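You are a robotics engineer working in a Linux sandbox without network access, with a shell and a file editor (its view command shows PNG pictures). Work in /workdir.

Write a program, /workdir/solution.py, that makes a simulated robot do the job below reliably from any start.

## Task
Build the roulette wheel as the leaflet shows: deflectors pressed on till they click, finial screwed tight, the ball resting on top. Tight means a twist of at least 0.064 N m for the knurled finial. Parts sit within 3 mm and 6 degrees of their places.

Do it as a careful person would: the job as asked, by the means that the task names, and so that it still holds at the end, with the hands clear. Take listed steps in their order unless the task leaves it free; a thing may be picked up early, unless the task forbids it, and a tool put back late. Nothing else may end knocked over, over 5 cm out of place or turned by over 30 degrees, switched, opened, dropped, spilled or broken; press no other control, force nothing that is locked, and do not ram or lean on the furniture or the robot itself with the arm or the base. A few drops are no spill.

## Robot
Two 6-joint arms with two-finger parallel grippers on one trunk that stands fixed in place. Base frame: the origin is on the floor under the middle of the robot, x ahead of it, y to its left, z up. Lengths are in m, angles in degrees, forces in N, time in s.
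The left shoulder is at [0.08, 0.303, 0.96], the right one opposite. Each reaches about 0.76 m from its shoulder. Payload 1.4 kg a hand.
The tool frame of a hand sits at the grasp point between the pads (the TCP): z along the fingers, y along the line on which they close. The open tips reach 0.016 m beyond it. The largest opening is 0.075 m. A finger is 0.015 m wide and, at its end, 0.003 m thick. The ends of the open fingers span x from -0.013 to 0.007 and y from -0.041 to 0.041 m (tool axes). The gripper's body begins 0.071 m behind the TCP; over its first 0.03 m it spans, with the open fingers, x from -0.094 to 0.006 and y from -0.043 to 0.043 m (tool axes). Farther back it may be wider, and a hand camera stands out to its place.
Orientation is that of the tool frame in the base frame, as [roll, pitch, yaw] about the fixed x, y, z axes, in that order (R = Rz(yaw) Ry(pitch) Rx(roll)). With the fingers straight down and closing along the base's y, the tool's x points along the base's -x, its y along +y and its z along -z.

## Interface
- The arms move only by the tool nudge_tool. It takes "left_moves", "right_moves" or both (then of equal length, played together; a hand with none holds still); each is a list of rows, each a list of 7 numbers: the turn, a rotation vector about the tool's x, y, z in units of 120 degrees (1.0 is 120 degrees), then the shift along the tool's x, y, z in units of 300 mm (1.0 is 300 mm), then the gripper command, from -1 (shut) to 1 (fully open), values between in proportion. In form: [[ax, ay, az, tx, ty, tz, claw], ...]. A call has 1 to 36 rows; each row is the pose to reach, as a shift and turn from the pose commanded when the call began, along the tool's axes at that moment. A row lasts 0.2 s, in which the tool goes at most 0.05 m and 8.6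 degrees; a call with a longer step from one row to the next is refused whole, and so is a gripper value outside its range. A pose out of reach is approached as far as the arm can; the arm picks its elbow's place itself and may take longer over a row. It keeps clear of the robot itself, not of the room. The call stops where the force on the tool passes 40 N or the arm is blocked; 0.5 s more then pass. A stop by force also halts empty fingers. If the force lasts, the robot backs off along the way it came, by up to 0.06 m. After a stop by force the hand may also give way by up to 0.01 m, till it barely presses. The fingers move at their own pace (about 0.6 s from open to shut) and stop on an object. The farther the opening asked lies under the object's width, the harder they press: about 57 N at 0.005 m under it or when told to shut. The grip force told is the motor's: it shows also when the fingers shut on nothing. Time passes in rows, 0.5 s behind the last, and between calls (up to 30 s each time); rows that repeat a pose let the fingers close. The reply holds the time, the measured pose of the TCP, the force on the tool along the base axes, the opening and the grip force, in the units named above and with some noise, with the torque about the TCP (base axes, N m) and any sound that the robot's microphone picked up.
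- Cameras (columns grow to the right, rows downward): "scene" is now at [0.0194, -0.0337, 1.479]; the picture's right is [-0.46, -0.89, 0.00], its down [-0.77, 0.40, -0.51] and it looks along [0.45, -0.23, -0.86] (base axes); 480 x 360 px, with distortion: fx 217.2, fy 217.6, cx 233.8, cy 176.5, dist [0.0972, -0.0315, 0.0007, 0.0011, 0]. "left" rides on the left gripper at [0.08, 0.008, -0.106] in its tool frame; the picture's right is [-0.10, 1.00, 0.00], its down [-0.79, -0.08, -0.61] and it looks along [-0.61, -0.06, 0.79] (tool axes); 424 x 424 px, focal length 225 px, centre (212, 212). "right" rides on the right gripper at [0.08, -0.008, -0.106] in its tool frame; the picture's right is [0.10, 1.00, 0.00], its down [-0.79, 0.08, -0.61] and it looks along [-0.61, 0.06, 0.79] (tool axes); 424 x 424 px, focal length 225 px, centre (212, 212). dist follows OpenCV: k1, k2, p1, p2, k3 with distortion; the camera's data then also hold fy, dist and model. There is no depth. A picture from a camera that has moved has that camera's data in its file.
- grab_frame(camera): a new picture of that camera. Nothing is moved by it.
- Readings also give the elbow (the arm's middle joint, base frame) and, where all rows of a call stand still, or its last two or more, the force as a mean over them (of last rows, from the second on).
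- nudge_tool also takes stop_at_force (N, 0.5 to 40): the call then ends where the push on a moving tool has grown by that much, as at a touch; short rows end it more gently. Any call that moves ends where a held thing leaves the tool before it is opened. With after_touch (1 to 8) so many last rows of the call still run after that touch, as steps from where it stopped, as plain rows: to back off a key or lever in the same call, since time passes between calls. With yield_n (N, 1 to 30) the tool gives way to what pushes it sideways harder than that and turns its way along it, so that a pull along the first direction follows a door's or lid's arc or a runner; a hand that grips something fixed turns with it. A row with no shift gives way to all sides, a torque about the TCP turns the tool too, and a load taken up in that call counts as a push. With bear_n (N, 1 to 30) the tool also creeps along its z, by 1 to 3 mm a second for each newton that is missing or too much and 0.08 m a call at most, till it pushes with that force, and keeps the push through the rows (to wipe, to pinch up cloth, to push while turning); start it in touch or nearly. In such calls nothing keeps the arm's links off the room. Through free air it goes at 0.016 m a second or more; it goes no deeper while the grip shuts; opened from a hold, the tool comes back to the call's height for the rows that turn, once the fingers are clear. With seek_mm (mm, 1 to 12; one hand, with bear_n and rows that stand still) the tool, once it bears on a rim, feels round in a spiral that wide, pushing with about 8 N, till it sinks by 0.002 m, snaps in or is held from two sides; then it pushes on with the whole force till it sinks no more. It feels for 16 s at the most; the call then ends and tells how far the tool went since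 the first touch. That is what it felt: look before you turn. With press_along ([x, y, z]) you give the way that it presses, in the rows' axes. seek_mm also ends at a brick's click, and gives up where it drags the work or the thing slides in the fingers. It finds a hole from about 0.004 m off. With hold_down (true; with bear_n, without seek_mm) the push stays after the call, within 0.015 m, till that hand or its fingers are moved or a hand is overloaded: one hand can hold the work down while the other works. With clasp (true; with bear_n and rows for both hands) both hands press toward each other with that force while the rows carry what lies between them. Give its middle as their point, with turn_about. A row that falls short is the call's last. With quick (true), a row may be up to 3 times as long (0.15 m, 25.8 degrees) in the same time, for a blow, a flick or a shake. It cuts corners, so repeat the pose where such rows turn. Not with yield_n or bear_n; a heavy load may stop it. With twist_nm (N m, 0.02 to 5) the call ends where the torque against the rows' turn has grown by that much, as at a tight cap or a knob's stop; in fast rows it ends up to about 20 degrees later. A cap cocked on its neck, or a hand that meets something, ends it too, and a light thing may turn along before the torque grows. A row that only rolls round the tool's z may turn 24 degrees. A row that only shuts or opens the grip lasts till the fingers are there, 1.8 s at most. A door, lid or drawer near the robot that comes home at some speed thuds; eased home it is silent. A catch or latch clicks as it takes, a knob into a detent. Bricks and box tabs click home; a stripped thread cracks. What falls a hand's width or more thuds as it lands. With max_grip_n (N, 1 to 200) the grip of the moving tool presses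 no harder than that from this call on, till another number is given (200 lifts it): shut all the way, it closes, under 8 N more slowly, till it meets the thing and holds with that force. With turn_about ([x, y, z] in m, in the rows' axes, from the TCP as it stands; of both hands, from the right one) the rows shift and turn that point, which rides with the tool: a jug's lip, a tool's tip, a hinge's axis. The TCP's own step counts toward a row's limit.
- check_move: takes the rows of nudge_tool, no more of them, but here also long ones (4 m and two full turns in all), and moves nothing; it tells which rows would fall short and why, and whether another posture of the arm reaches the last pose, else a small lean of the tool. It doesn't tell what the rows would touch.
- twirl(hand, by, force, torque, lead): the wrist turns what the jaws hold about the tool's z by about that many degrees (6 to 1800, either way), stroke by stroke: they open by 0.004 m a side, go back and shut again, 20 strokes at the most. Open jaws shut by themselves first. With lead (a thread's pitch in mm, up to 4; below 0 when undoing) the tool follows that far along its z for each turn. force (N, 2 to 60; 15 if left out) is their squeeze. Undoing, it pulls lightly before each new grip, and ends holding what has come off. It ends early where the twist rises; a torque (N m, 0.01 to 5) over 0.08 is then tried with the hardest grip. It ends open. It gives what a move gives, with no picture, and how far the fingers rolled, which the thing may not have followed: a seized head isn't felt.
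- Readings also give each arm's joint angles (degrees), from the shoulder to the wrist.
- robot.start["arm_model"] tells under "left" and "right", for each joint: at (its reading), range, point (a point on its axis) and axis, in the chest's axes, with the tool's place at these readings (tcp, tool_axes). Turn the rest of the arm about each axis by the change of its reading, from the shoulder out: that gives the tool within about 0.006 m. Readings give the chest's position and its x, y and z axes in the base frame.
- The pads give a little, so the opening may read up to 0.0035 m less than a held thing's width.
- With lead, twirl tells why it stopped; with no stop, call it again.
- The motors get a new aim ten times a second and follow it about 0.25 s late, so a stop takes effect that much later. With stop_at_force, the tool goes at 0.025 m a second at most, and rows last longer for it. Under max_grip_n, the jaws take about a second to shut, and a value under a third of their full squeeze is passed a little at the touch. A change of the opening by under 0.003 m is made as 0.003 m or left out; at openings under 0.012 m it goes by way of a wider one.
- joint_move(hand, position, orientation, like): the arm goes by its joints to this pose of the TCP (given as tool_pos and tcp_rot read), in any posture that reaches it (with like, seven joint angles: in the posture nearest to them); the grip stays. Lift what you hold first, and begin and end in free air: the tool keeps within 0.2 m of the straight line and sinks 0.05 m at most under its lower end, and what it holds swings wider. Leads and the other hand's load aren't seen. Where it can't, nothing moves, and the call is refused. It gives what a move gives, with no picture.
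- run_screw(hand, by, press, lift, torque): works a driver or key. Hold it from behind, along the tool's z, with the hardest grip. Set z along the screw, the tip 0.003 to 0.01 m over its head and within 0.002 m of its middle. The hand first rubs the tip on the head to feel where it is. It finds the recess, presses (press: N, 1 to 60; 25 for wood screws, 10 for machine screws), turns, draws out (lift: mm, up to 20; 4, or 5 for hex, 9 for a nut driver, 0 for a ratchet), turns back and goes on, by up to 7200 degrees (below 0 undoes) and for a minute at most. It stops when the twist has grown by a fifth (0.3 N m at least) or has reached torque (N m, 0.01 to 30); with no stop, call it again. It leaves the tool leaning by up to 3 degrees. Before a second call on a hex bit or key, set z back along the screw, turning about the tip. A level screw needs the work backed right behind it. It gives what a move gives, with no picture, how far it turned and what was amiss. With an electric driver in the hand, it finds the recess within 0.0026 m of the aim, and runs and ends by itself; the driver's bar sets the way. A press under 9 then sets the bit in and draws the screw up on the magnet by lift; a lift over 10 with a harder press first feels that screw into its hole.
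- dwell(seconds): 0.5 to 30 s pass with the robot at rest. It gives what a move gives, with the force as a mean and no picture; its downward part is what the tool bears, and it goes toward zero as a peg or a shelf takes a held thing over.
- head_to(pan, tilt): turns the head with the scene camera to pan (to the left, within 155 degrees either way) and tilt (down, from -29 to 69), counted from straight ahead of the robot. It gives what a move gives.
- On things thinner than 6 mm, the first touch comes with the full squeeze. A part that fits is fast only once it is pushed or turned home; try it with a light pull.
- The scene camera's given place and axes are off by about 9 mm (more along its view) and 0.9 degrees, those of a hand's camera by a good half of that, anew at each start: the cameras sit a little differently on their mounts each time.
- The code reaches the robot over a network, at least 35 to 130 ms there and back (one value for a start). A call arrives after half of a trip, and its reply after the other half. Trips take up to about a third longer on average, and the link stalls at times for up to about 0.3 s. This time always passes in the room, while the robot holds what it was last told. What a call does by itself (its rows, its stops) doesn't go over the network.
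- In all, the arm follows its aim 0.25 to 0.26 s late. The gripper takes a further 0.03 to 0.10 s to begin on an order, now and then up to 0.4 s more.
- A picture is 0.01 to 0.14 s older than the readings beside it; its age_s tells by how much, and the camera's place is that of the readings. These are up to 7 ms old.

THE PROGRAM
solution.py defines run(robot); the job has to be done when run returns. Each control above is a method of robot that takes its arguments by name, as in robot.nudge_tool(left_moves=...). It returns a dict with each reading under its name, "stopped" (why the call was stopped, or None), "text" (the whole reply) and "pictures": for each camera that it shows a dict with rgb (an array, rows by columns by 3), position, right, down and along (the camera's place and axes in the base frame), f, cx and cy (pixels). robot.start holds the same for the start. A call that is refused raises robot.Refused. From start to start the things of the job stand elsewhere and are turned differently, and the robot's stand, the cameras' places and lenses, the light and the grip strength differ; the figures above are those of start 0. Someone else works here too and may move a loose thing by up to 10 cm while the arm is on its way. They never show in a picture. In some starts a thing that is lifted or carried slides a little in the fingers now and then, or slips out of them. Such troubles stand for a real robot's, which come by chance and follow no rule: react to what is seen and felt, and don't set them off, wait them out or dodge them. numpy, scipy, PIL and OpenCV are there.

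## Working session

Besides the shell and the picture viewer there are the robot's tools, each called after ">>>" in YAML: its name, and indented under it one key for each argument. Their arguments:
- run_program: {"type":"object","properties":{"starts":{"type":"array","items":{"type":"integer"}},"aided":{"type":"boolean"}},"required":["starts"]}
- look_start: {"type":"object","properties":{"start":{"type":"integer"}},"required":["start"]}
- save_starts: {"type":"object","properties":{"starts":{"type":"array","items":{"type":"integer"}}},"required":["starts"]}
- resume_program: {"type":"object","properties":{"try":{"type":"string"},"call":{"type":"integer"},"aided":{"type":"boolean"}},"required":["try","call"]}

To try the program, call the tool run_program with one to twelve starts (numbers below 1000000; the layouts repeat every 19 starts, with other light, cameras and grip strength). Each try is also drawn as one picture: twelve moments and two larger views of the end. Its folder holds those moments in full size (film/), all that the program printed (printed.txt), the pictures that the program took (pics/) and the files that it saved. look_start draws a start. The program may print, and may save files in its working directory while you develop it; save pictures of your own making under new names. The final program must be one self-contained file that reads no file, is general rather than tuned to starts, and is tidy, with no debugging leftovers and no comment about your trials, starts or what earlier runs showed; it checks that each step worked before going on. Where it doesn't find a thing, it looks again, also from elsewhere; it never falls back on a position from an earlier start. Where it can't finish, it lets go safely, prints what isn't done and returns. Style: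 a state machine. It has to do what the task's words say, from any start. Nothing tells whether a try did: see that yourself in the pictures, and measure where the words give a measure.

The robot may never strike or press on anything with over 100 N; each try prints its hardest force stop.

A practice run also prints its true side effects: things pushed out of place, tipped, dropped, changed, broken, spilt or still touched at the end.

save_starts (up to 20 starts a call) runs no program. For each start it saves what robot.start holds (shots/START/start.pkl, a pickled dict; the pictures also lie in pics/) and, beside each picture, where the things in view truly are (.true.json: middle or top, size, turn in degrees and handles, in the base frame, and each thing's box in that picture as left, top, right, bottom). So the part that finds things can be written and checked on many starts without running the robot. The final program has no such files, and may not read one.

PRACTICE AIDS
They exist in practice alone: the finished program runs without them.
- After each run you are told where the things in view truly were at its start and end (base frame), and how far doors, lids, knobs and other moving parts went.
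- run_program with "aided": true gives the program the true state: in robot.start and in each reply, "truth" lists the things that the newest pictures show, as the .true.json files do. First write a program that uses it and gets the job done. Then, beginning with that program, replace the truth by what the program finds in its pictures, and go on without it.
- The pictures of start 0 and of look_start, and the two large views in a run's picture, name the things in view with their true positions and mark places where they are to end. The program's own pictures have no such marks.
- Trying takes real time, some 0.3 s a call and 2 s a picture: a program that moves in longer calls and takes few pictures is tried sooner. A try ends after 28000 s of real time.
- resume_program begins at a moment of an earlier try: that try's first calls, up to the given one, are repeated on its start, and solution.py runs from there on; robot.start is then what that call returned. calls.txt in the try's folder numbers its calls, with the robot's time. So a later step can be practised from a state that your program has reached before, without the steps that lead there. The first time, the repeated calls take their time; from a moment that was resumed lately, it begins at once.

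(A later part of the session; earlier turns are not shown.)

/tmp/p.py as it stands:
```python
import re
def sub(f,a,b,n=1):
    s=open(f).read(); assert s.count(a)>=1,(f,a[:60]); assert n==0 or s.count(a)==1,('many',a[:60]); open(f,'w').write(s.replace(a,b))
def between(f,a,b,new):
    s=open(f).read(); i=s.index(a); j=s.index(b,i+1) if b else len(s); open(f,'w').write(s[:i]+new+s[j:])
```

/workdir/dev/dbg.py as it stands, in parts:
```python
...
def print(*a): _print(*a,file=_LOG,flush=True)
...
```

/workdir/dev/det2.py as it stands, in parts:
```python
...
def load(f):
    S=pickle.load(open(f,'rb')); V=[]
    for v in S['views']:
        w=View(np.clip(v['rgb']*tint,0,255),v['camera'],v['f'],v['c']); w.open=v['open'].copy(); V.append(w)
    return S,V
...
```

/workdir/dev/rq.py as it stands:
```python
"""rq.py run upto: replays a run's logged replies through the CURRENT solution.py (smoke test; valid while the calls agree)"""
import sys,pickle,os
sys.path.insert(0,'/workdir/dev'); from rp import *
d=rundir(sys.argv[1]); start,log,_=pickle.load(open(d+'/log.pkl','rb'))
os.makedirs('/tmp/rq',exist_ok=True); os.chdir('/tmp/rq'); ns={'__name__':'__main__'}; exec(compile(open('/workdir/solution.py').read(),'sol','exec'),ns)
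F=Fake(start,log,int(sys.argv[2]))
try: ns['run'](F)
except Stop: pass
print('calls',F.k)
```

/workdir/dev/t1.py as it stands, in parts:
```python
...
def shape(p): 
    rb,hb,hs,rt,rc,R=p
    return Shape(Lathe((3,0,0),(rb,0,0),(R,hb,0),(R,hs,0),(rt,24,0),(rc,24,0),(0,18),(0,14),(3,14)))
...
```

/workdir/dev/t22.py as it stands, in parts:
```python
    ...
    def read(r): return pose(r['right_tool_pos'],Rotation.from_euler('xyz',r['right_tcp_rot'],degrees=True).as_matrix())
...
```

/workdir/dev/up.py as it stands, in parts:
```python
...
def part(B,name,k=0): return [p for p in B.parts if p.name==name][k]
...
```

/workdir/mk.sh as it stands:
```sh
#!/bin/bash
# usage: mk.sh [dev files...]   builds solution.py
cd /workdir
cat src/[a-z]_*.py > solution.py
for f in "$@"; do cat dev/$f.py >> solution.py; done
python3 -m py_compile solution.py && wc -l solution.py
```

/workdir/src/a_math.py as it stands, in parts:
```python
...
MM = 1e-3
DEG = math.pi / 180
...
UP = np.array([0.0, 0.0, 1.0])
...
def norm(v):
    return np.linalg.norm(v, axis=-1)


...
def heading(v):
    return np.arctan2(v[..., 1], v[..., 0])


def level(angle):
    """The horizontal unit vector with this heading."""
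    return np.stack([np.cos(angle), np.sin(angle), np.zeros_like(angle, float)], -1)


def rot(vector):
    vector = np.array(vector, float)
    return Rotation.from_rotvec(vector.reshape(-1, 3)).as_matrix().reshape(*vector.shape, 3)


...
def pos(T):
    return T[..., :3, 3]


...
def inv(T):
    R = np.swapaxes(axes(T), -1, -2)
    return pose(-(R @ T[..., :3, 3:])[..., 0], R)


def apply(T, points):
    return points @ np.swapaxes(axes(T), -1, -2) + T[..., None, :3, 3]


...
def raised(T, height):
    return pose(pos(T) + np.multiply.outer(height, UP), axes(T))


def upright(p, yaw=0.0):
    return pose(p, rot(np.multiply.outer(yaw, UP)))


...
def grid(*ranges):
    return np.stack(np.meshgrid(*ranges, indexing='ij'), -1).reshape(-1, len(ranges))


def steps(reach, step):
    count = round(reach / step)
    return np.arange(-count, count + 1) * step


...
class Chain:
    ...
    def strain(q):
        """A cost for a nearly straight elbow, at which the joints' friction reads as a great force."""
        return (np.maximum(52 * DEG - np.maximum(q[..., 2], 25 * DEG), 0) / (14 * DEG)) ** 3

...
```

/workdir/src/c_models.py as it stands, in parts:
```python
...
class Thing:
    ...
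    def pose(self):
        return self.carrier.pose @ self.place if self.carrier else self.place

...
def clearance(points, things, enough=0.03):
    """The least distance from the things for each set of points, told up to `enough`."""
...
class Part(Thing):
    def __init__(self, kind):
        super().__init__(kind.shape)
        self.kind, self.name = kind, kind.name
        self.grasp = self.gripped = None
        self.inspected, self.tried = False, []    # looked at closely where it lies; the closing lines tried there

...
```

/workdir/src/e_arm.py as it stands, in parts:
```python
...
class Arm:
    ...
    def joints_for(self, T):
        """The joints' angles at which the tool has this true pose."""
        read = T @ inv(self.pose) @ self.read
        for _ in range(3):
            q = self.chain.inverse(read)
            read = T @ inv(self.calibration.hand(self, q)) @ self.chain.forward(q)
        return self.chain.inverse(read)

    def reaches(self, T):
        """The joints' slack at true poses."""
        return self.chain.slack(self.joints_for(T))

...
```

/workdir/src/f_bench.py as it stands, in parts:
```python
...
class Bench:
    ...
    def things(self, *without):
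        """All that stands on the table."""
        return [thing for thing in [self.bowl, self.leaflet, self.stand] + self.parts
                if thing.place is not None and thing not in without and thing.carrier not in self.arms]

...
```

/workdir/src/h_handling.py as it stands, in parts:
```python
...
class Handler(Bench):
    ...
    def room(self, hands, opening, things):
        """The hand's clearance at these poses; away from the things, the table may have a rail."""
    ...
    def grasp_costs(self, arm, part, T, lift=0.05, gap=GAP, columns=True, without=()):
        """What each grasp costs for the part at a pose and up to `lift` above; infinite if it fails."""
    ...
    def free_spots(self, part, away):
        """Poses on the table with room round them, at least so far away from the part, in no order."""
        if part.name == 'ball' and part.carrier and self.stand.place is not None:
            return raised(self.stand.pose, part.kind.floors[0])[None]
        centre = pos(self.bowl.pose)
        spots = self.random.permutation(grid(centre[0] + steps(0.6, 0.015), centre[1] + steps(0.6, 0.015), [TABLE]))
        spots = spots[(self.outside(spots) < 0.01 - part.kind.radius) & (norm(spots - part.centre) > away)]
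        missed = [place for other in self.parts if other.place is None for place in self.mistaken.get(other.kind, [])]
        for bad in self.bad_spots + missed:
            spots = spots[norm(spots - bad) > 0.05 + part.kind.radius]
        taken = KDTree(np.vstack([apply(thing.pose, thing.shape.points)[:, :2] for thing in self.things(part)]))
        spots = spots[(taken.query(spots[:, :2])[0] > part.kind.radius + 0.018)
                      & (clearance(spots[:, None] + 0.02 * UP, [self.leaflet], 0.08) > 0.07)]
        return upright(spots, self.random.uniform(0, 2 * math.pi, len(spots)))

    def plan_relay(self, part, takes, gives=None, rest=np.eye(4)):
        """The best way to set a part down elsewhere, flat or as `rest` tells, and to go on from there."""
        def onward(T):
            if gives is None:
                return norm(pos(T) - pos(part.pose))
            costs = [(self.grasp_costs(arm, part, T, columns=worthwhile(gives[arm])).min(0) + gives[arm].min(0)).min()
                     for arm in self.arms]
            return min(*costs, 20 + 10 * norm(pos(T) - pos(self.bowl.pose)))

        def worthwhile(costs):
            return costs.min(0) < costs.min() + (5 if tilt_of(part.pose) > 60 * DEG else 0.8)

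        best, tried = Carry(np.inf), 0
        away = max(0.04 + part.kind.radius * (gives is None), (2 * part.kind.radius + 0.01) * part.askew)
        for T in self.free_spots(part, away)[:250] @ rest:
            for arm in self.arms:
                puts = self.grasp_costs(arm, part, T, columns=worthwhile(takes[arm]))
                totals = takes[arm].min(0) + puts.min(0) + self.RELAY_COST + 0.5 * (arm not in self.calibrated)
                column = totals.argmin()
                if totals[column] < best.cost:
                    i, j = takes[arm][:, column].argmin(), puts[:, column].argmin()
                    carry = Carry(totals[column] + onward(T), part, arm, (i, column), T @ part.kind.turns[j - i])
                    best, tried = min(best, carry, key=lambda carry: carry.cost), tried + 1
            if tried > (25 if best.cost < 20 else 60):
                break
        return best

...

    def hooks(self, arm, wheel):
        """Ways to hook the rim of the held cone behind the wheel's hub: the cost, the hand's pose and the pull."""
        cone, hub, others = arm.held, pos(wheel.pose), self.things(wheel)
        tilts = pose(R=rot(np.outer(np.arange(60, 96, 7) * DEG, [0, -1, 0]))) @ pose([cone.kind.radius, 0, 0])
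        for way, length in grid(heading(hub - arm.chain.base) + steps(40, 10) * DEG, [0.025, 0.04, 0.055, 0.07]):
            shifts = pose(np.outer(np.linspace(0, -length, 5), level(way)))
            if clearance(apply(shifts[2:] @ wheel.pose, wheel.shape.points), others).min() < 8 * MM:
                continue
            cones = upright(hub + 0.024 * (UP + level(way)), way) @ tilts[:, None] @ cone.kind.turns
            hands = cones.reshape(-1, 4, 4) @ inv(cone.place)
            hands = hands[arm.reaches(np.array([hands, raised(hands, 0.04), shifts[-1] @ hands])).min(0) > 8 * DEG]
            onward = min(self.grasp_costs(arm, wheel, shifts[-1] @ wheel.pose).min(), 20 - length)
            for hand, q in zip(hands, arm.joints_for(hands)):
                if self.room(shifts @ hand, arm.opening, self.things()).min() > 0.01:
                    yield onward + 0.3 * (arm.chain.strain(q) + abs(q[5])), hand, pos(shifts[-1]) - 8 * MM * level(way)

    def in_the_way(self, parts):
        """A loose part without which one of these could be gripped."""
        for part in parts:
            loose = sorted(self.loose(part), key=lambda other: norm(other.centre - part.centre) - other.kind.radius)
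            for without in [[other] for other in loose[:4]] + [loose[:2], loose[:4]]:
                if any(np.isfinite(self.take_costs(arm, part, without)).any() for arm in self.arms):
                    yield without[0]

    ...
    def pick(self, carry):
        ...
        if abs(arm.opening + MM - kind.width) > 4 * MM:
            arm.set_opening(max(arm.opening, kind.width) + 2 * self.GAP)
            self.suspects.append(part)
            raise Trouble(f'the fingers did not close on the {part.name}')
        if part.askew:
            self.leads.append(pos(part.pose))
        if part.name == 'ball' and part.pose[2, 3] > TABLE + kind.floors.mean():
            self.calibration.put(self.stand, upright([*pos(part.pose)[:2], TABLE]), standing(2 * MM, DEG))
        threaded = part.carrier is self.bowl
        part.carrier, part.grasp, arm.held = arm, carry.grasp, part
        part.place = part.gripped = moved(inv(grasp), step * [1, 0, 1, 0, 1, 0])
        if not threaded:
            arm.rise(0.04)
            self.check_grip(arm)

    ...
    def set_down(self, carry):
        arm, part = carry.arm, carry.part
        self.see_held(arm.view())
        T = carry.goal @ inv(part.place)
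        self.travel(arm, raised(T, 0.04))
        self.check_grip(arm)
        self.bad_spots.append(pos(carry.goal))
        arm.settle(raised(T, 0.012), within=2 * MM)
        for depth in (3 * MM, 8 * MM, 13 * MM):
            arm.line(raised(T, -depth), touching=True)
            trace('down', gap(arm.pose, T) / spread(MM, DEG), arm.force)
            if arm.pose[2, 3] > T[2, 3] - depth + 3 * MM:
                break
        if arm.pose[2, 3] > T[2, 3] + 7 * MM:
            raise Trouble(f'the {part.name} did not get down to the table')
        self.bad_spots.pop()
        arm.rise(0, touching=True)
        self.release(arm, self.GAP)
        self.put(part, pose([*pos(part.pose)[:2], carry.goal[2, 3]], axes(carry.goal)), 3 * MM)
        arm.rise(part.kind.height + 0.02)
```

View /workdir/pics/z.png

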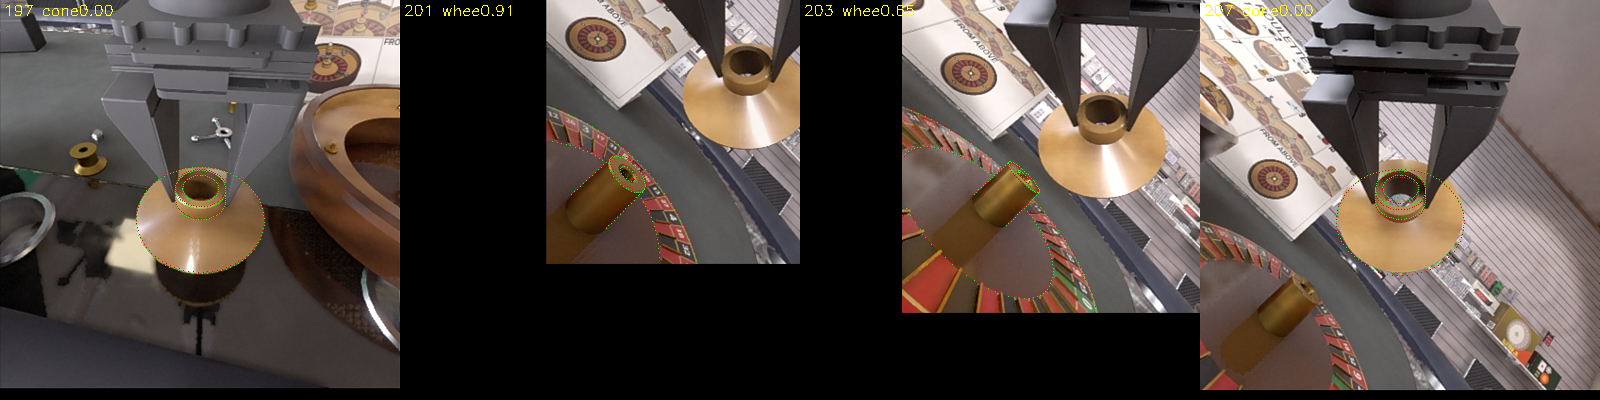

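```bash
cd /workdir; cat > /tmp/e2.py <<'E'
exec(open('dev/p.py').read())
between('src/h_handling.py','    def hooks(self, arm, wheel):','    def in_the_way(self, parts):','''    def hooks(self, arm, wheel):
        """Ways to hook the rim of the held cone behind the wheel's hub: the cost, the hand's pose and the pull.

        With one finger above the other, the pull cannot tip the cone between them.
        """
        cone, hub, others = arm.held, pos(wheel.pose), self.things(wheel)
        tilts = pose(R=rot(np.outer(np.arange(60, 96, 7) * DEG, [0, -1, 0]))) @ pose([cone.kind.radius, 0, 0])
        for way, length in grid(heading(hub - arm.chain.base) + steps(40, 10) * DEG, [0.025, 0.04, 0.055, 0.07]):
            shifts = pose(np.outer(np.linspace(0, -length, 5), level(way)))
            if clearance(apply(shifts[2:] @ wheel.pose, wheel.shape.points), others).min() < 8 * MM:
                continue
            cones = upright(hub + 0.024 * (UP + level(way)), way) @ tilts[:, None] @ cone.kind.turns
            hands = cones.reshape(-1, 4, 4) @ inv(cone.place)
            hands = hands[arm.reaches(np.array([hands, raised(hands, 0.04), shifts[-1] @ hands])).min(0) > 8 * DEG]
            onward = min(self.grasp_costs(arm, wheel, shifts[-1] @ wheel.pose).min(), 20 - length)
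            costs = onward + 0.3 * arm.chain.strain(arm.joints_for(hands)) - 5 * abs(hands[:, 2, 1])
            for cost, hand in zip(costs, hands):
                if self.room(shifts @ hand, arm.opening, self.things()).min() > 0.01:
                    yield cost, hand, pos(shifts[-1]) - 8 * MM * level(way)

''')
sub('src/c_models.py','self.grasp = self.gripped = None','self.grasp = self.gripped = self.came_from = None')
sub('src/h_handling.py','''        threaded = part.carrier is self.bowl
''','''        threaded = part.carrier is self.bowl
        part.came_from = None if threaded or part.askew else part.pose
''')
sub('src/h_handling.py','''        return upright(spots, self.random.uniform(0, 2 * math.pi, len(spots)))
''','''        spots = upright(spots[:250], self.random.uniform(0, 2 * math.pi, len(spots[:250])))
        return np.vstack([spots, [part.came_from]]) if part.carrier and part.came_from is not None else spots
''')
sub('src/h_handling.py','''"""Poses on the table with room round them, at least so far away from the part, in no order."""''','''"""Poses on the table with room round them, so far away from the part; last, where a held one came from."""''')
sub('src/h_handling.py','self.free_spots(part, away)[:250] @ rest','self.free_spots(part, away) @ rest')
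sub('src/h_handling.py','''        if arm.pose[2, 3] > T[2, 3] + 7 * MM:
''','''        put_back = part.came_from is not None and norm(pos(carry.goal) - pos(part.came_from)) < 0.01
        if arm.pose[2, 3] > T[2, 3] + (0.02 if put_back else 7 * MM):
''')
E
python3 /tmp/e2.py; ./mk.sh dbg; python3 dev/names.py; OMP_NUM_THREADS=1 timeout 550 python3 dev/t_tow.py | head -8; cat src/d_vision.py
```

```text
2401 solution.py
carry cone 0.16 right 5 table (array([0.32, 0.11, 0.74]), 0)
0.5240116119384766
35 1.7995612621307373
-3.56 [ 14.53  85.    41.86 -22.3  -17.31  87.72] [-47.93  -2.63  -0.  ] 74 0.7103375584265084
-3.21 [ 14.82  86.71  47.27 -35.7  -17.86  96.71] [-32.95  -1.81  -0.  ] 81 0.7250887098735223
-3.11 [ 11.49  86.66  45.06 -34.67  25.19 -88.74] [-27.63 -18.04  -0.  ] 81 0.7262539285172716
-2.99 [ 14.6   85.28  42.15 -21.95 -17.27  97.94] [-32.95  -1.81  -0.  ] 74 0.7250887098735223
-2.95 [ 14.61  84.78  41.25 -22.45  12.06 -87.74] [-30.35 -12.97  -0.  ] 74 0.7250887098735221


# -------------------------------------------------------------------------------------- vision

def sample(image, pixels):
    """Bilinear values of an image at an array of (column, row) positions."""
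    flat = pixels.reshape(-1, 2).astype(np.float32)
    padded = np.vstack([flat, np.zeros((-len(flat) % 1024 + 1024, 2), np.float32)]).reshape(-1, 1024, 2)
    values = cv2.remap(image, padded, None, cv2.INTER_LINEAR, borderMode=cv2.BORDER_REPLICATE)
    values = values.reshape(padded.size // 2, -1)
    return values[:len(flat)].reshape(*pixels.shape[:-1], values.shape[1])


def balanced(rgb):
    """A picture without its colour cast, which shows in what is nearly grey."""
    logs = np.log(rgb[::4, ::4].reshape(-1, 3) + 10.0)
    tints = logs - logs.mean(1, keepdims=True)
    greys = tints[(norm(tints) < 0.2) & (logs.mean(1) > 3)]
    return np.float32(rgb * np.exp(-np.median(greys, 0)) if len(greys) else rgb)


class View:
    """A picture with the pose of its pinhole camera."""

    def __init__(self, rgb, camera, focal, centre):
        self.image = balanced(rgb)
        self.camera, self.focal, self.centre = camera, focal, np.asarray(centre, float)
        self.open = np.zeros(rgb.shape[:2], np.uint8)
        self.open[3:-3, 3:-3] = 1
        self.fields = {}
        self.grain = 1.5 * np.median(np.abs(cv2.Laplacian(self.image, cv2.CV_32F))) / 4.5

    @property
    def eye(self):
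        return pos(self.camera)

    def project(self, points):
        local = (points - self.eye) @ axes(self.camera)
        return local[..., :2] / np.maximum(local[..., 2:], 1e-3) * self.focal + self.centre

    def cover(self, points, margin=2):
        """Leaves out the part of the picture that the convex hull of these points takes up."""
        hull = cv2.convexHull(np.int32(np.clip(self.project(points), -9999, 9999).round()))
        cv2.fillConvexPoly(self.open, hull, 0)
        cv2.polylines(self.open, [hull], True, 0, 2 * margin + 1)

    def cover_shape(self, shape, T, margin=3):
        for solid, place in shape.solids:
            points = apply(T @ place, solid.points)
            points = points[(points - self.eye) @ self.camera[:3, 2] > 0.02]
            if len(points):
                self.cover(points, margin)
        self.fields = {}

    def shows(self, pixels):
        return sample(self.open, pixels)[..., 0] > 0

    def in_sight(self, points, others):
        seen = self.shows(self.project(points))
        for other in others:
            seen[seen] = ~other.hides(points[seen], self.eye)
        return seen

    def takes_in(self, places, within=0.46):
        """Which places of the table it sees from near and steeply enough to tell small things."""
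        near = norm(places - self.eye) < min(within, 2 * (self.eye[2] - TABLE))
        return near & (abs(self.project(places) - self.centre).max(-1) < self.centre.max())

    def field(self, blur):
        """The direction of the edge at each pixel, as its doubled angle, whatever the contrast."""
        if blur not in self.fields:
            gx, gy = (cv2.Sobel(self.image, cv2.CV_32F, *d, scale=0.125) for d in ((1, 0), (0, 1)))
            xx, yy, xy = dot(gx, gx), dot(gy, gy), dot(gx, gy)
            energy = cv2.GaussianBlur(xx + yy, (0, 0), 1.5) + 2 + 4 * self.grain ** 2
            angles = np.dstack([xx - yy, 2 * xy]) * (self.open / energy)[..., None]
            self.fields[blur] = cv2.GaussianBlur(angles.astype(np.float32), (0, 0), blur)
        return self.fields[blur]

    def outline(self, shape, T, others=(), every=2.5, whole=False):
        """The edges that the shape shows at this pose, in its own frame, `every` pixels apart."""
        eye = (self.eye - pos(T)) @ axes(T)
        edges = shape.edges(eye, every * norm(eye - shape.centre) / self.focal)
        return edges if whole else edges[self.in_sight(apply(T, edges[:, :3]), others)]

    def trace(self, edges, T):
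        """Pixels and normals of the edges; a normal points to the brighter side, where known."""
        pixels = self.project(apply(T, edges[:, :3]))
        along = unit(self.project(apply(T, edges[:, :3] + 1e-4 * edges[:, 3:6])) - pixels)
        return pixels, along[..., ::-1] * [1, -1] * np.where(edges[:, 6:] < 0, -1, 1)

    def agreement(self, pixels, normals, blur):
        """From -1 to 1: how well the picture's edges run along the given ones."""
        f, (x, y) = sample(self.field(blur), pixels), np.moveaxis(normals, -1, 0)
        return f[..., 0] * (x * x - y * y) + f[..., 1] * 2 * x * y

    def score(self, edges, T, blur=0.7):
        return self.agreement(*self.trace(edges, T), blur).sum(-1) / max(len(edges), 1)

    def score_shifts(self, edges, T, shifts, blur):
        normals = self.trace(edges, T)[1]
        pixels = self.project(apply(T, edges[:, :3]) + shifts[:, None])
        return self.agreement(pixels, normals, blur).sum(-1) / max(len(edges), 1)

    def edge_offsets(self, pixels, normals, sided, reach):
        """How far along each normal the likeliest edge lies, and its strength."""
        span = np.arange(-reach - 1.5, reach + 1.51, 0.25)
        line = pixels[:, None] + span[:, None] * normals[:, None]
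        across = normals[:, None, ::-1] * [1, -1]
        profile = sum(sample(self.image, line + k * across) for k in (-1, 0, 1)) / 3
        change, span = profile[:, 6:] - profile[:, :-6], span[3:-3]
        strength = np.where(sided[:, None] & (change.sum(-1) < 0), 0, norm(change))
        peak = np.zeros(strength.shape, bool)
        peak[:, 2:-2] = (strength[:, 2:-2] >= strength[:, 1:-3]) & (strength[:, 2:-2] > strength[:, 3:-1])
        best = np.argmax(peak * np.sqrt(strength) * np.exp(-0.5 * (span / (0.8 * reach)) ** 2), 1)
        rows, found = np.arange(len(best)), best > 0
        a, b, c = (strength[rows, np.maximum(best, 2) + k] for k in (-2, 0, 2))
        return span[best] + 0.5 * np.clip(0.5 * (a - c) / np.minimum(a - 2 * b + c, -1e-6), -1, 1), b * found

    def equations(self, edges, T, reach):
        """Linear equations for the step that lays the edges on the picture's."""
        pixels, normals = self.trace(edges, T)
        offsets, strength = self.edge_offsets(pixels, normals, edges[:, 6] != 0, reach)
        points = apply(T, edges[:, :3])
        depth = (points - self.eye) @ self.camera[:3, 2]
        slope = np.column_stack([self.focal * normals, -dot(normals, pixels - self.centre)])
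        slope = (slope / depth[:, None]) @ axes(self.camera).T
        weights = strength ** 2 / (strength ** 2 + (4 + 4 * self.grain) ** 2)
        return np.hstack([slope, np.cross(points - pos(T), slope)]), offsets, weights


@dataclass
class Fit:
    pose: np.ndarray
    covariance: np.ndarray
    score: float
    count: int


def fit(sights, start, prior, covariance, reaches, others=(), noise=0.5):
    """Refines a pose on the edges in (view, shape) pairs, from a prior pose and its covariance."""
    T, known = start, np.linalg.inv(covariance)
    total = known
    for reach in reaches:
        outlines = [(view, view.outline(shape, T, others)) for view, shape in sights]
        if sum(len(edges) for _, edges in outlines) < 8:
            return Fit(start, covariance, 0.0, 0)
        J, offsets, weights = map(np.concatenate, zip(*[view.equations(edges, T, reach)
                                                        for view, edges in outlines if len(edges)]))
        step = np.zeros(6)
        for scale in np.linspace(1, 0.3, 4) * reach:
            w = weights / (1 + ((offsets - J @ step) / scale) ** 2) / noise ** 2
            total = known + (J.T * w) @ J
            step = np.linalg.solve(total, J.T @ (w * offsets) + known @ gap(prior, T))
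        T = moved(T, step)
    score = sum(view.score(edges, T) * len(edges) for view, edges in outlines) / len(J)
    return Fit(T, np.linalg.inv(total), float(score), len(J))


def search(view, shape, prior, covariance, others=(), count=1200):
    """The pose that fits best within the prior's spread: draws, keeps the best and draws round them."""
    size = view.focal * shape.reach / norm(view.eye - pos(prior))
    edges = view.outline(shape, prior, others, every=np.clip(size / 15, 2, 9))
    if len(edges) < 8:
        return Fit(prior, covariance, 0.0, 0)
    sizes, directions = np.linalg.eigh(covariance)
    root = (directions * np.sqrt(np.maximum(sizes, 0))).T
    draws = np.random.default_rng(0).normal(size=(count, 6))
    blur = float(np.clip(view.focal * math.sqrt(np.trace(covariance[:2, :2])) / norm(view.eye - pos(prior)) / 5, 1, 3))
    kept = np.zeros((1, 6))
    for scale in (1.6, 0.5, 0.2, 0.08):
        tried = np.resize(kept, draws.shape) + scale * draws
        scores = view.score(edges, moved(prior, tried @ root), round(max(1, blur * min(2 * scale, 1))))
        kept = tried[np.argsort(0.004 * dot(tried, tried) - scores)[:count // 40]]
    return fit([(view, shape)], moved(prior, kept[0] @ root), prior, covariance, (2.5, 1.5, 1.5), others)


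def misreading(eye, thing, distrust=1):
    """The covariance of what a picture gets wrong about a thing, above all a small one's distance."""
    ray = thing.centre - eye
    blur = 0.3 * norm(ray) / 225
    covariance = variances(spread(blur, blur / thing.shape.reach))
    covariance[:3, :3] += np.outer(ray, ray) * (distrust * blur / thing.shape.reach) ** 2
    return covariance


def variances(*sigmas):
    return np.diag(np.hstack(sigmas) ** 2)


def standing(shift, turn, rise=0.0):
    """The covariance of a pose that rests flat."""
    return variances([shift, shift, rise + 0.2 * MM, 0.1 * DEG, 0.1 * DEG, turn])


def camera_of(picture):
    R = np.column_stack([picture['right'], picture['down'], picture['along']])
    return pose(picture['position'], Rotation.from_matrix(R).as_matrix())


def head_view(picture):
    f, centre = picture['f'], np.array([picture['cx'], picture['cy']]) - 0.5
    lens = np.array([[f, 0, centre[0]], [0, picture.get('fy', f), centre[1]], [0, 0, 1]])
    square = np.array([[f, 0, centre[0]], [0, f, centre[1]], [0, 0, 1]])
    rgb = cv2.undistort(picture['rgb'], lens, np.asarray(picture.get('dist', np.zeros(5))), None, square)
    return View(rgb, camera_of(picture), f, centre)


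def fit_mount(nominal, views):
    """The camera's pose on the hand, from the fingers' edges in its views."""
    sights = []
    for view in views:
        lines = np.vstack(sides(FINGER_LINES, view.opening) + [PALM_LINE[None]])
        sights.append((View(view.image, np.eye(4), view.focal, view.centre), Shape(Wire(apply(inv(nominal), lines)))))
    shifts = grid(steps(9 * MM, MM), steps(9 * MM, MM), steps(24 * MM, 1.5 * MM))
    scores = sum(view.score_shifts(view.outline(shape, np.eye(4), every=7), np.eye(4), shifts, 1.5)
                 for view, shape in sights[:3])
    found = fit(sights, pose(shifts[scores.argmax()]), np.eye(4), variances(spread(8 * MM, 0.4 * DEG)),
                (3, 2, 1.5, 1.5))
    return nominal @ inv(found.pose), found.score


def spot_bowl(view):
    """The bowl in a picture from afar: a ring of light wood, dark within and without."""
    places = grid(np.arange(0.1, 1.0, 0.008), np.arange(-1.0, 1.0, 0.008), [TABLE])
    places = places[view.shows(view.project(places))]
    wood = (orange(view.image) * view.open).astype(np.float32)

    def share(radius, height):
        ring = radius * level(np.arange(24) * math.pi / 12) + height * UP
        return sample(wood, view.project(places[:, None] + ring)).mean((1, 2))

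    scores = share(0.106, 0.052) - (share(0.06, 0.045) + share(0.155, 0.06)) / 2
    T = pose(places[scores.argmax()])
    found = fit([(view, BOWL)], T, T, variances([0.03, 0.03, 2 * MM], [0.01] * 3), (3, 2, 1.5))
    return pos(found.pose), scores.max()


def spot_leaflet(view, bowl):
    """The leaflet behind the bowl: a bright leaning rectangle that faces it."""
    light = np.log(view.image.min(-1) + 20).astype(np.float32)
    u, v = grid(np.linspace(-1, 1, 9), np.linspace(-1, 1, 7)).T
    rim = np.maximum(abs(u), abs(v)) == 1

    def face(grow):
        up = 0.5 + v[rim] * (0.5 + grow / 0.306)
        return np.column_stack([u[rim] * (0.21 + grow), 0.153 * up - 0.0965, 0.265 * up])

    def contrast(T, width):
        inner, outer = (sample(light, view.project(apply(T, face(g))))[..., 0] for g in (-width, width))
        return np.clip(inner - outer, -0.3, 0.8).mean(-1)

    yaw, aside, back = grid(heading(bowl) - math.pi / 2 + steps(100, 4) * DEG,
                            steps(0.21, 0.015), np.arange(0.24, 0.44, 0.015)).T
    T = upright(bowl + aside[:, None] * level(yaw) + back[:, None] * level(yaw + math.pi / 2), yaw)
    best = T[contrast(T, 0.016).argmax()]
    for size, width in ((0.005, 0.009), (0.002, 0.005)):
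        x, y, yaw = grid(steps(4, 1), steps(4, 1), steps(4, 1)).T * size
        T = moved(best, np.column_stack([x, y, 0 * x, 0 * x, 0 * x, 4 * yaw]))
        scores = contrast(T, width)
        best = T[scores.argmax()]
    return best, scores.max()


def overlap(view, kind, T):
    """How well a kind's colour fills its outline at this pose, and nothing else near it."""
    shape, eye = kind.shape, (view.eye - pos(T)) @ axes(T)
    screen = shape.reach * grid(steps(1.4, 0.1), steps(1.4, 0.1), [-1])
    screen = shape.centre + screen @ swing_onto(UP, eye - shape.centre).T
    screen = screen[view.shows(view.project(apply(T, screen)))]
    inside, paint = shape.hides(screen, eye), kind.paint(sample(view.image, view.project(apply(T, screen))))
    if inside.all() or not inside.any():
        return 0.0
    painted = paint > (np.median(paint[inside]) + np.median(paint[~inside])) / 2
    return (inside & painted).sum() / (inside | painted).sum()


def judged(view, kind, found):
    """Bare metal is known by its edges alone, so these must fit better where it is than beside it.

    The brass parts have much the same edges, but differ in their outlines.
    """
    if kind.paint is brass and found.count:
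        found.score += 2 * (overlap(view, kind, found.pose) - 0.75)
    if kind.paint is jagged and found.count:
        beside = 0.012 * level(np.arange(48) * 7.5 * DEG)
        found.score -= max(view.score_shifts(view.outline(kind.shape, found.pose), found.pose, beside, 0.7).max(), 0)
    return found


def likely_places(view, kind, count):
    """Places on the table that have more of a kind's colour than their surroundings."""
    paint, ring = np.float32(kind.paint(view.image)), level(np.arange(20) * math.pi / 10)
    places = grid(view.eye[0] + steps(0.36, 3 * MM), view.eye[1] + steps(0.36, 3 * MM), [TABLE])
    places = places[view.takes_in(places)]

    def mean(radius):
        pixels = view.project(places[:, None] + radius * ring + kind.ring[1] * UP)
        shown = view.shows(pixels)
        return (sample(paint, pixels)[..., 0] * shown).sum(1) / np.maximum(shown.sum(1), 1), shown.mean(1)

    (inner, inner_shown), (outer, outer_shown) = mean(kind.ring[0]), mean(kind.radius + 8 * MM)
    contrast = (inner - outer) * (inner_shown > 0.55) * (outer_shown > 0.25)
    for _ in range(count):
        if contrast.max(initial=0) > 0.4:
            place = places[contrast.argmax()]
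            contrast[norm(places - place) < np.clip(kind.radius, 0.02, 0.04)] = 0
            yield place


def spot_part(view, kind, place):
    """The best fit of a kind of part near a place, however it rests there."""
    span = np.clip(0.6 * kind.shape.reach, 7 * MM, 15 * MM)
    shifts = grid(steps(span, 1.2 * MM), steps(span, 1.2 * MM), [0])
    every = np.clip(view.focal * kind.shape.reach / norm(view.eye - place) / 8, 2, 9)

    def coarse(T):
        scores = view.score_shifts(view.outline(kind.shape, T, every=every, whole=True), T, shifts, 1.0)
        return scores.max(), pose(pos(T) + shifts[scores.argmax()], axes(T))

    def fine(T, lean):
        found = fit([(view, kind.shape)], T, T, variances([4 * MM, 4 * MM, 3 * MM, lean, lean, 10 * DEG]),
                    (2.5, 1.5, 1.5))
        found.score *= min(1, found.count / (0.7 * len(view.outline(kind.shape, found.pose, whole=True))))
        return judged(view, kind, found)

    def best(flat):
        starts = sorted(map(coarse, kind.rests(place, flat)), key=lambda start: -start[0])
        return max((fine(T, (1 if flat else 8) * DEG) for _, T in starts[:2]), key=lambda found: found.score)

    flat = best(True)
    leaning = best(False) if kind.leans else flat
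    return leaning if leaning.score > flat.score + 0.1 and tilt_of(leaning.pose) > 4 * DEG else flat


def pockets(view, T, paint):
    """Angles round a wheel at this pose, and how much of a colour its pockets show there; NaN where hidden."""
    angles = np.arange(360) * DEG
    pixels = view.project(apply(T, np.multiply.outer([0.056, 0.061, 0.066], level(angles)) + 10 * MM * UP))
    return angles, np.where(view.shows(pixels), paint(sample(view.image, pixels)), np.nan).mean(0)


def green_pocket(view, T):
    """Where the green pocket lies on a wheel at this pose; None if it does not show."""
    angles, share = np.nan_to_num(pockets(view, T, green))
    near = abs(wrap(angles - angles[:, None])) < 8 * DEG
    sums = near @ share
    return heading((share * near[sums.argmax()]) @ level(angles)) if sums.max() > 4 else None


def wheel_turn(view, T):
    """How far a wheel is turned from this pose.  Without the green pocket, the red ones tell a small turn."""
    turn = green_pocket(view, T) or 0.0
    angles, share = pockets(view, T @ upright((0, 0, 0), turn), red)
    shown = np.isfinite(share)
    if shown.sum() < 40:
        return turn
    return turn + np.angle((share[shown] - share[shown].mean()) @ np.exp(18.5j * angles[shown])) / 18.5
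```

```bash
cd /workdir; cat > dev/t_slips.py <<'E'
import glob,pickle,numpy as np,os,re
for d in sorted(glob.glob('/workdir/runs/0[3-9]*')):
    if not os.path.exists(d+'/log.txt') or 'left the tool' not in open(d+'/log.txt').read(): continue
    try: s,log,_=pickle.load(open(d+'/log.pkl','rb'))
    except Exception as e: continue
    grip=None
    for i,(n,kw,r,_) in enumerate(log):
        if n!='nudge_tool' or 'refused' in r: continue
        side='left' if 'left_moves' in kw else 'right'
        if 'max_grip_n' in kw: grip=(i,r['clock'],np.array(r[side+'_tool_pos']),r[side+'_gripper_width'])
        if r.get('stopped') and 'left the tool' in r['stopped'] and grip:
            p=np.array(r[side+'_tool_pos']); print(os.path.basename(d),i+1,'calls since grip',i-grip[0],'t %.1f'%(r['clock']-grip[1]),'moved',np.round((p-grip[2])*1e3),'w',grip[3],r['stopped'][:22],len(kw[side+'_moves']))
E
python3 dev/t_slips.py
```

```text
036_start0 80 calls since grip 1 t 2.0 moved [-2. -1. 38.] w 0.0116 stopped in row 7 (righ 7
037_start15 394 calls since grip 142 t 165.9 moved [-277. -336.  150.] w 0.0114 stopped in row 10 (rig 12
044_start44 640 calls since grip 2 t 3.5 moved [  0.   0. 103.] w 0.0347 stopped in row 5 (left 5
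044_start45 565 calls since grip 1 t 1.7 moved [ 1. -0. 35.] w 0.0199 stopped in row 7 (righ 7
044_start45 769 calls since grip 1 t 2.3 moved [ 1.  1. 38.] w 0.0231 stopped in row 7 (righ 7
044_start45 937 calls since grip 3 t 3.7 moved [  5. -62.  51.] w 0.0217 stopped in row 5 (righ 5
044_start45 969 calls since grip 3 t 4.4 moved [43. 12. 59.] w 0.0217 stopped in row 5 (righ 5
046_start38 477 calls since grip 1 t 1.6 moved [ 1. -1. 38.] w 0.0346 stopped in row 6 (righ 7
046_start42 483 calls since grip 3 t 6.8 moved [-120. -170.  139.] w 0.0209 stopped in row 12 (rig 21
046_start48 259 calls since grip 1 t 2.0 moved [-1. -1. 41.] w 0.0114 stopped in row 7 (righ 7
046_start48 420 calls since grip 3 t 4.4 moved [ 60. 114. 114.] w 0.0285 stopped in row 5 (righ 11
047_start54 325 calls since grip 1 t 1.6 moved [ 1.  1. 37.] w 0.0232 stopped in row 6 (righ 7
047_start54 351 calls since grip 2 t 3.7 moved [-24.  23. 104.] w 0.022 stopped in row 5 (righ 5
047_start63 280 calls since grip 2 t 3.4 moved [ 0. -0. 68.] w 0.0207 stopped in row 1 (righ 1
047_start63 281 calls since grip 3 t 4.0 moved [-0.  0. 69.] w 0.0207 stopped in row 1 (righ 11
047_start63 759 calls since grip 1 t 1.8 moved [ 1. -0. 39.] w 0.0266 stopped in row 7 (left 7
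058_start9 131 calls since grip 2 t 1.7 moved [-10.   7.  -3.] w 0.0237 stopped in row 5 (righ 5
```

```bash
cd /workdir; ./mk.sh dbg; OMP_NUM_THREADS=1 timeout 500 python3 dev/rq.py 047_start50 140 2>&1 | tail -3; tail -5 /tmp/rq/log.txt | cut -c1-150
```

```text
2401 solution.py

left ['deflector', 'deflector', 'deflector', 'deflector', 'spacer', 'bearing', 'wheel', 'cone', 'turret', 'cross', 'collar', 'finial', 'ball'] cpu 8
calls 49
  File "/workdir/dev/rp.py", line 11, in call
    assert n==name,(n,name,s.k)
           ^^^^^^^
AssertionError: ('grab_frame', 'nudge_tool', 49)
```

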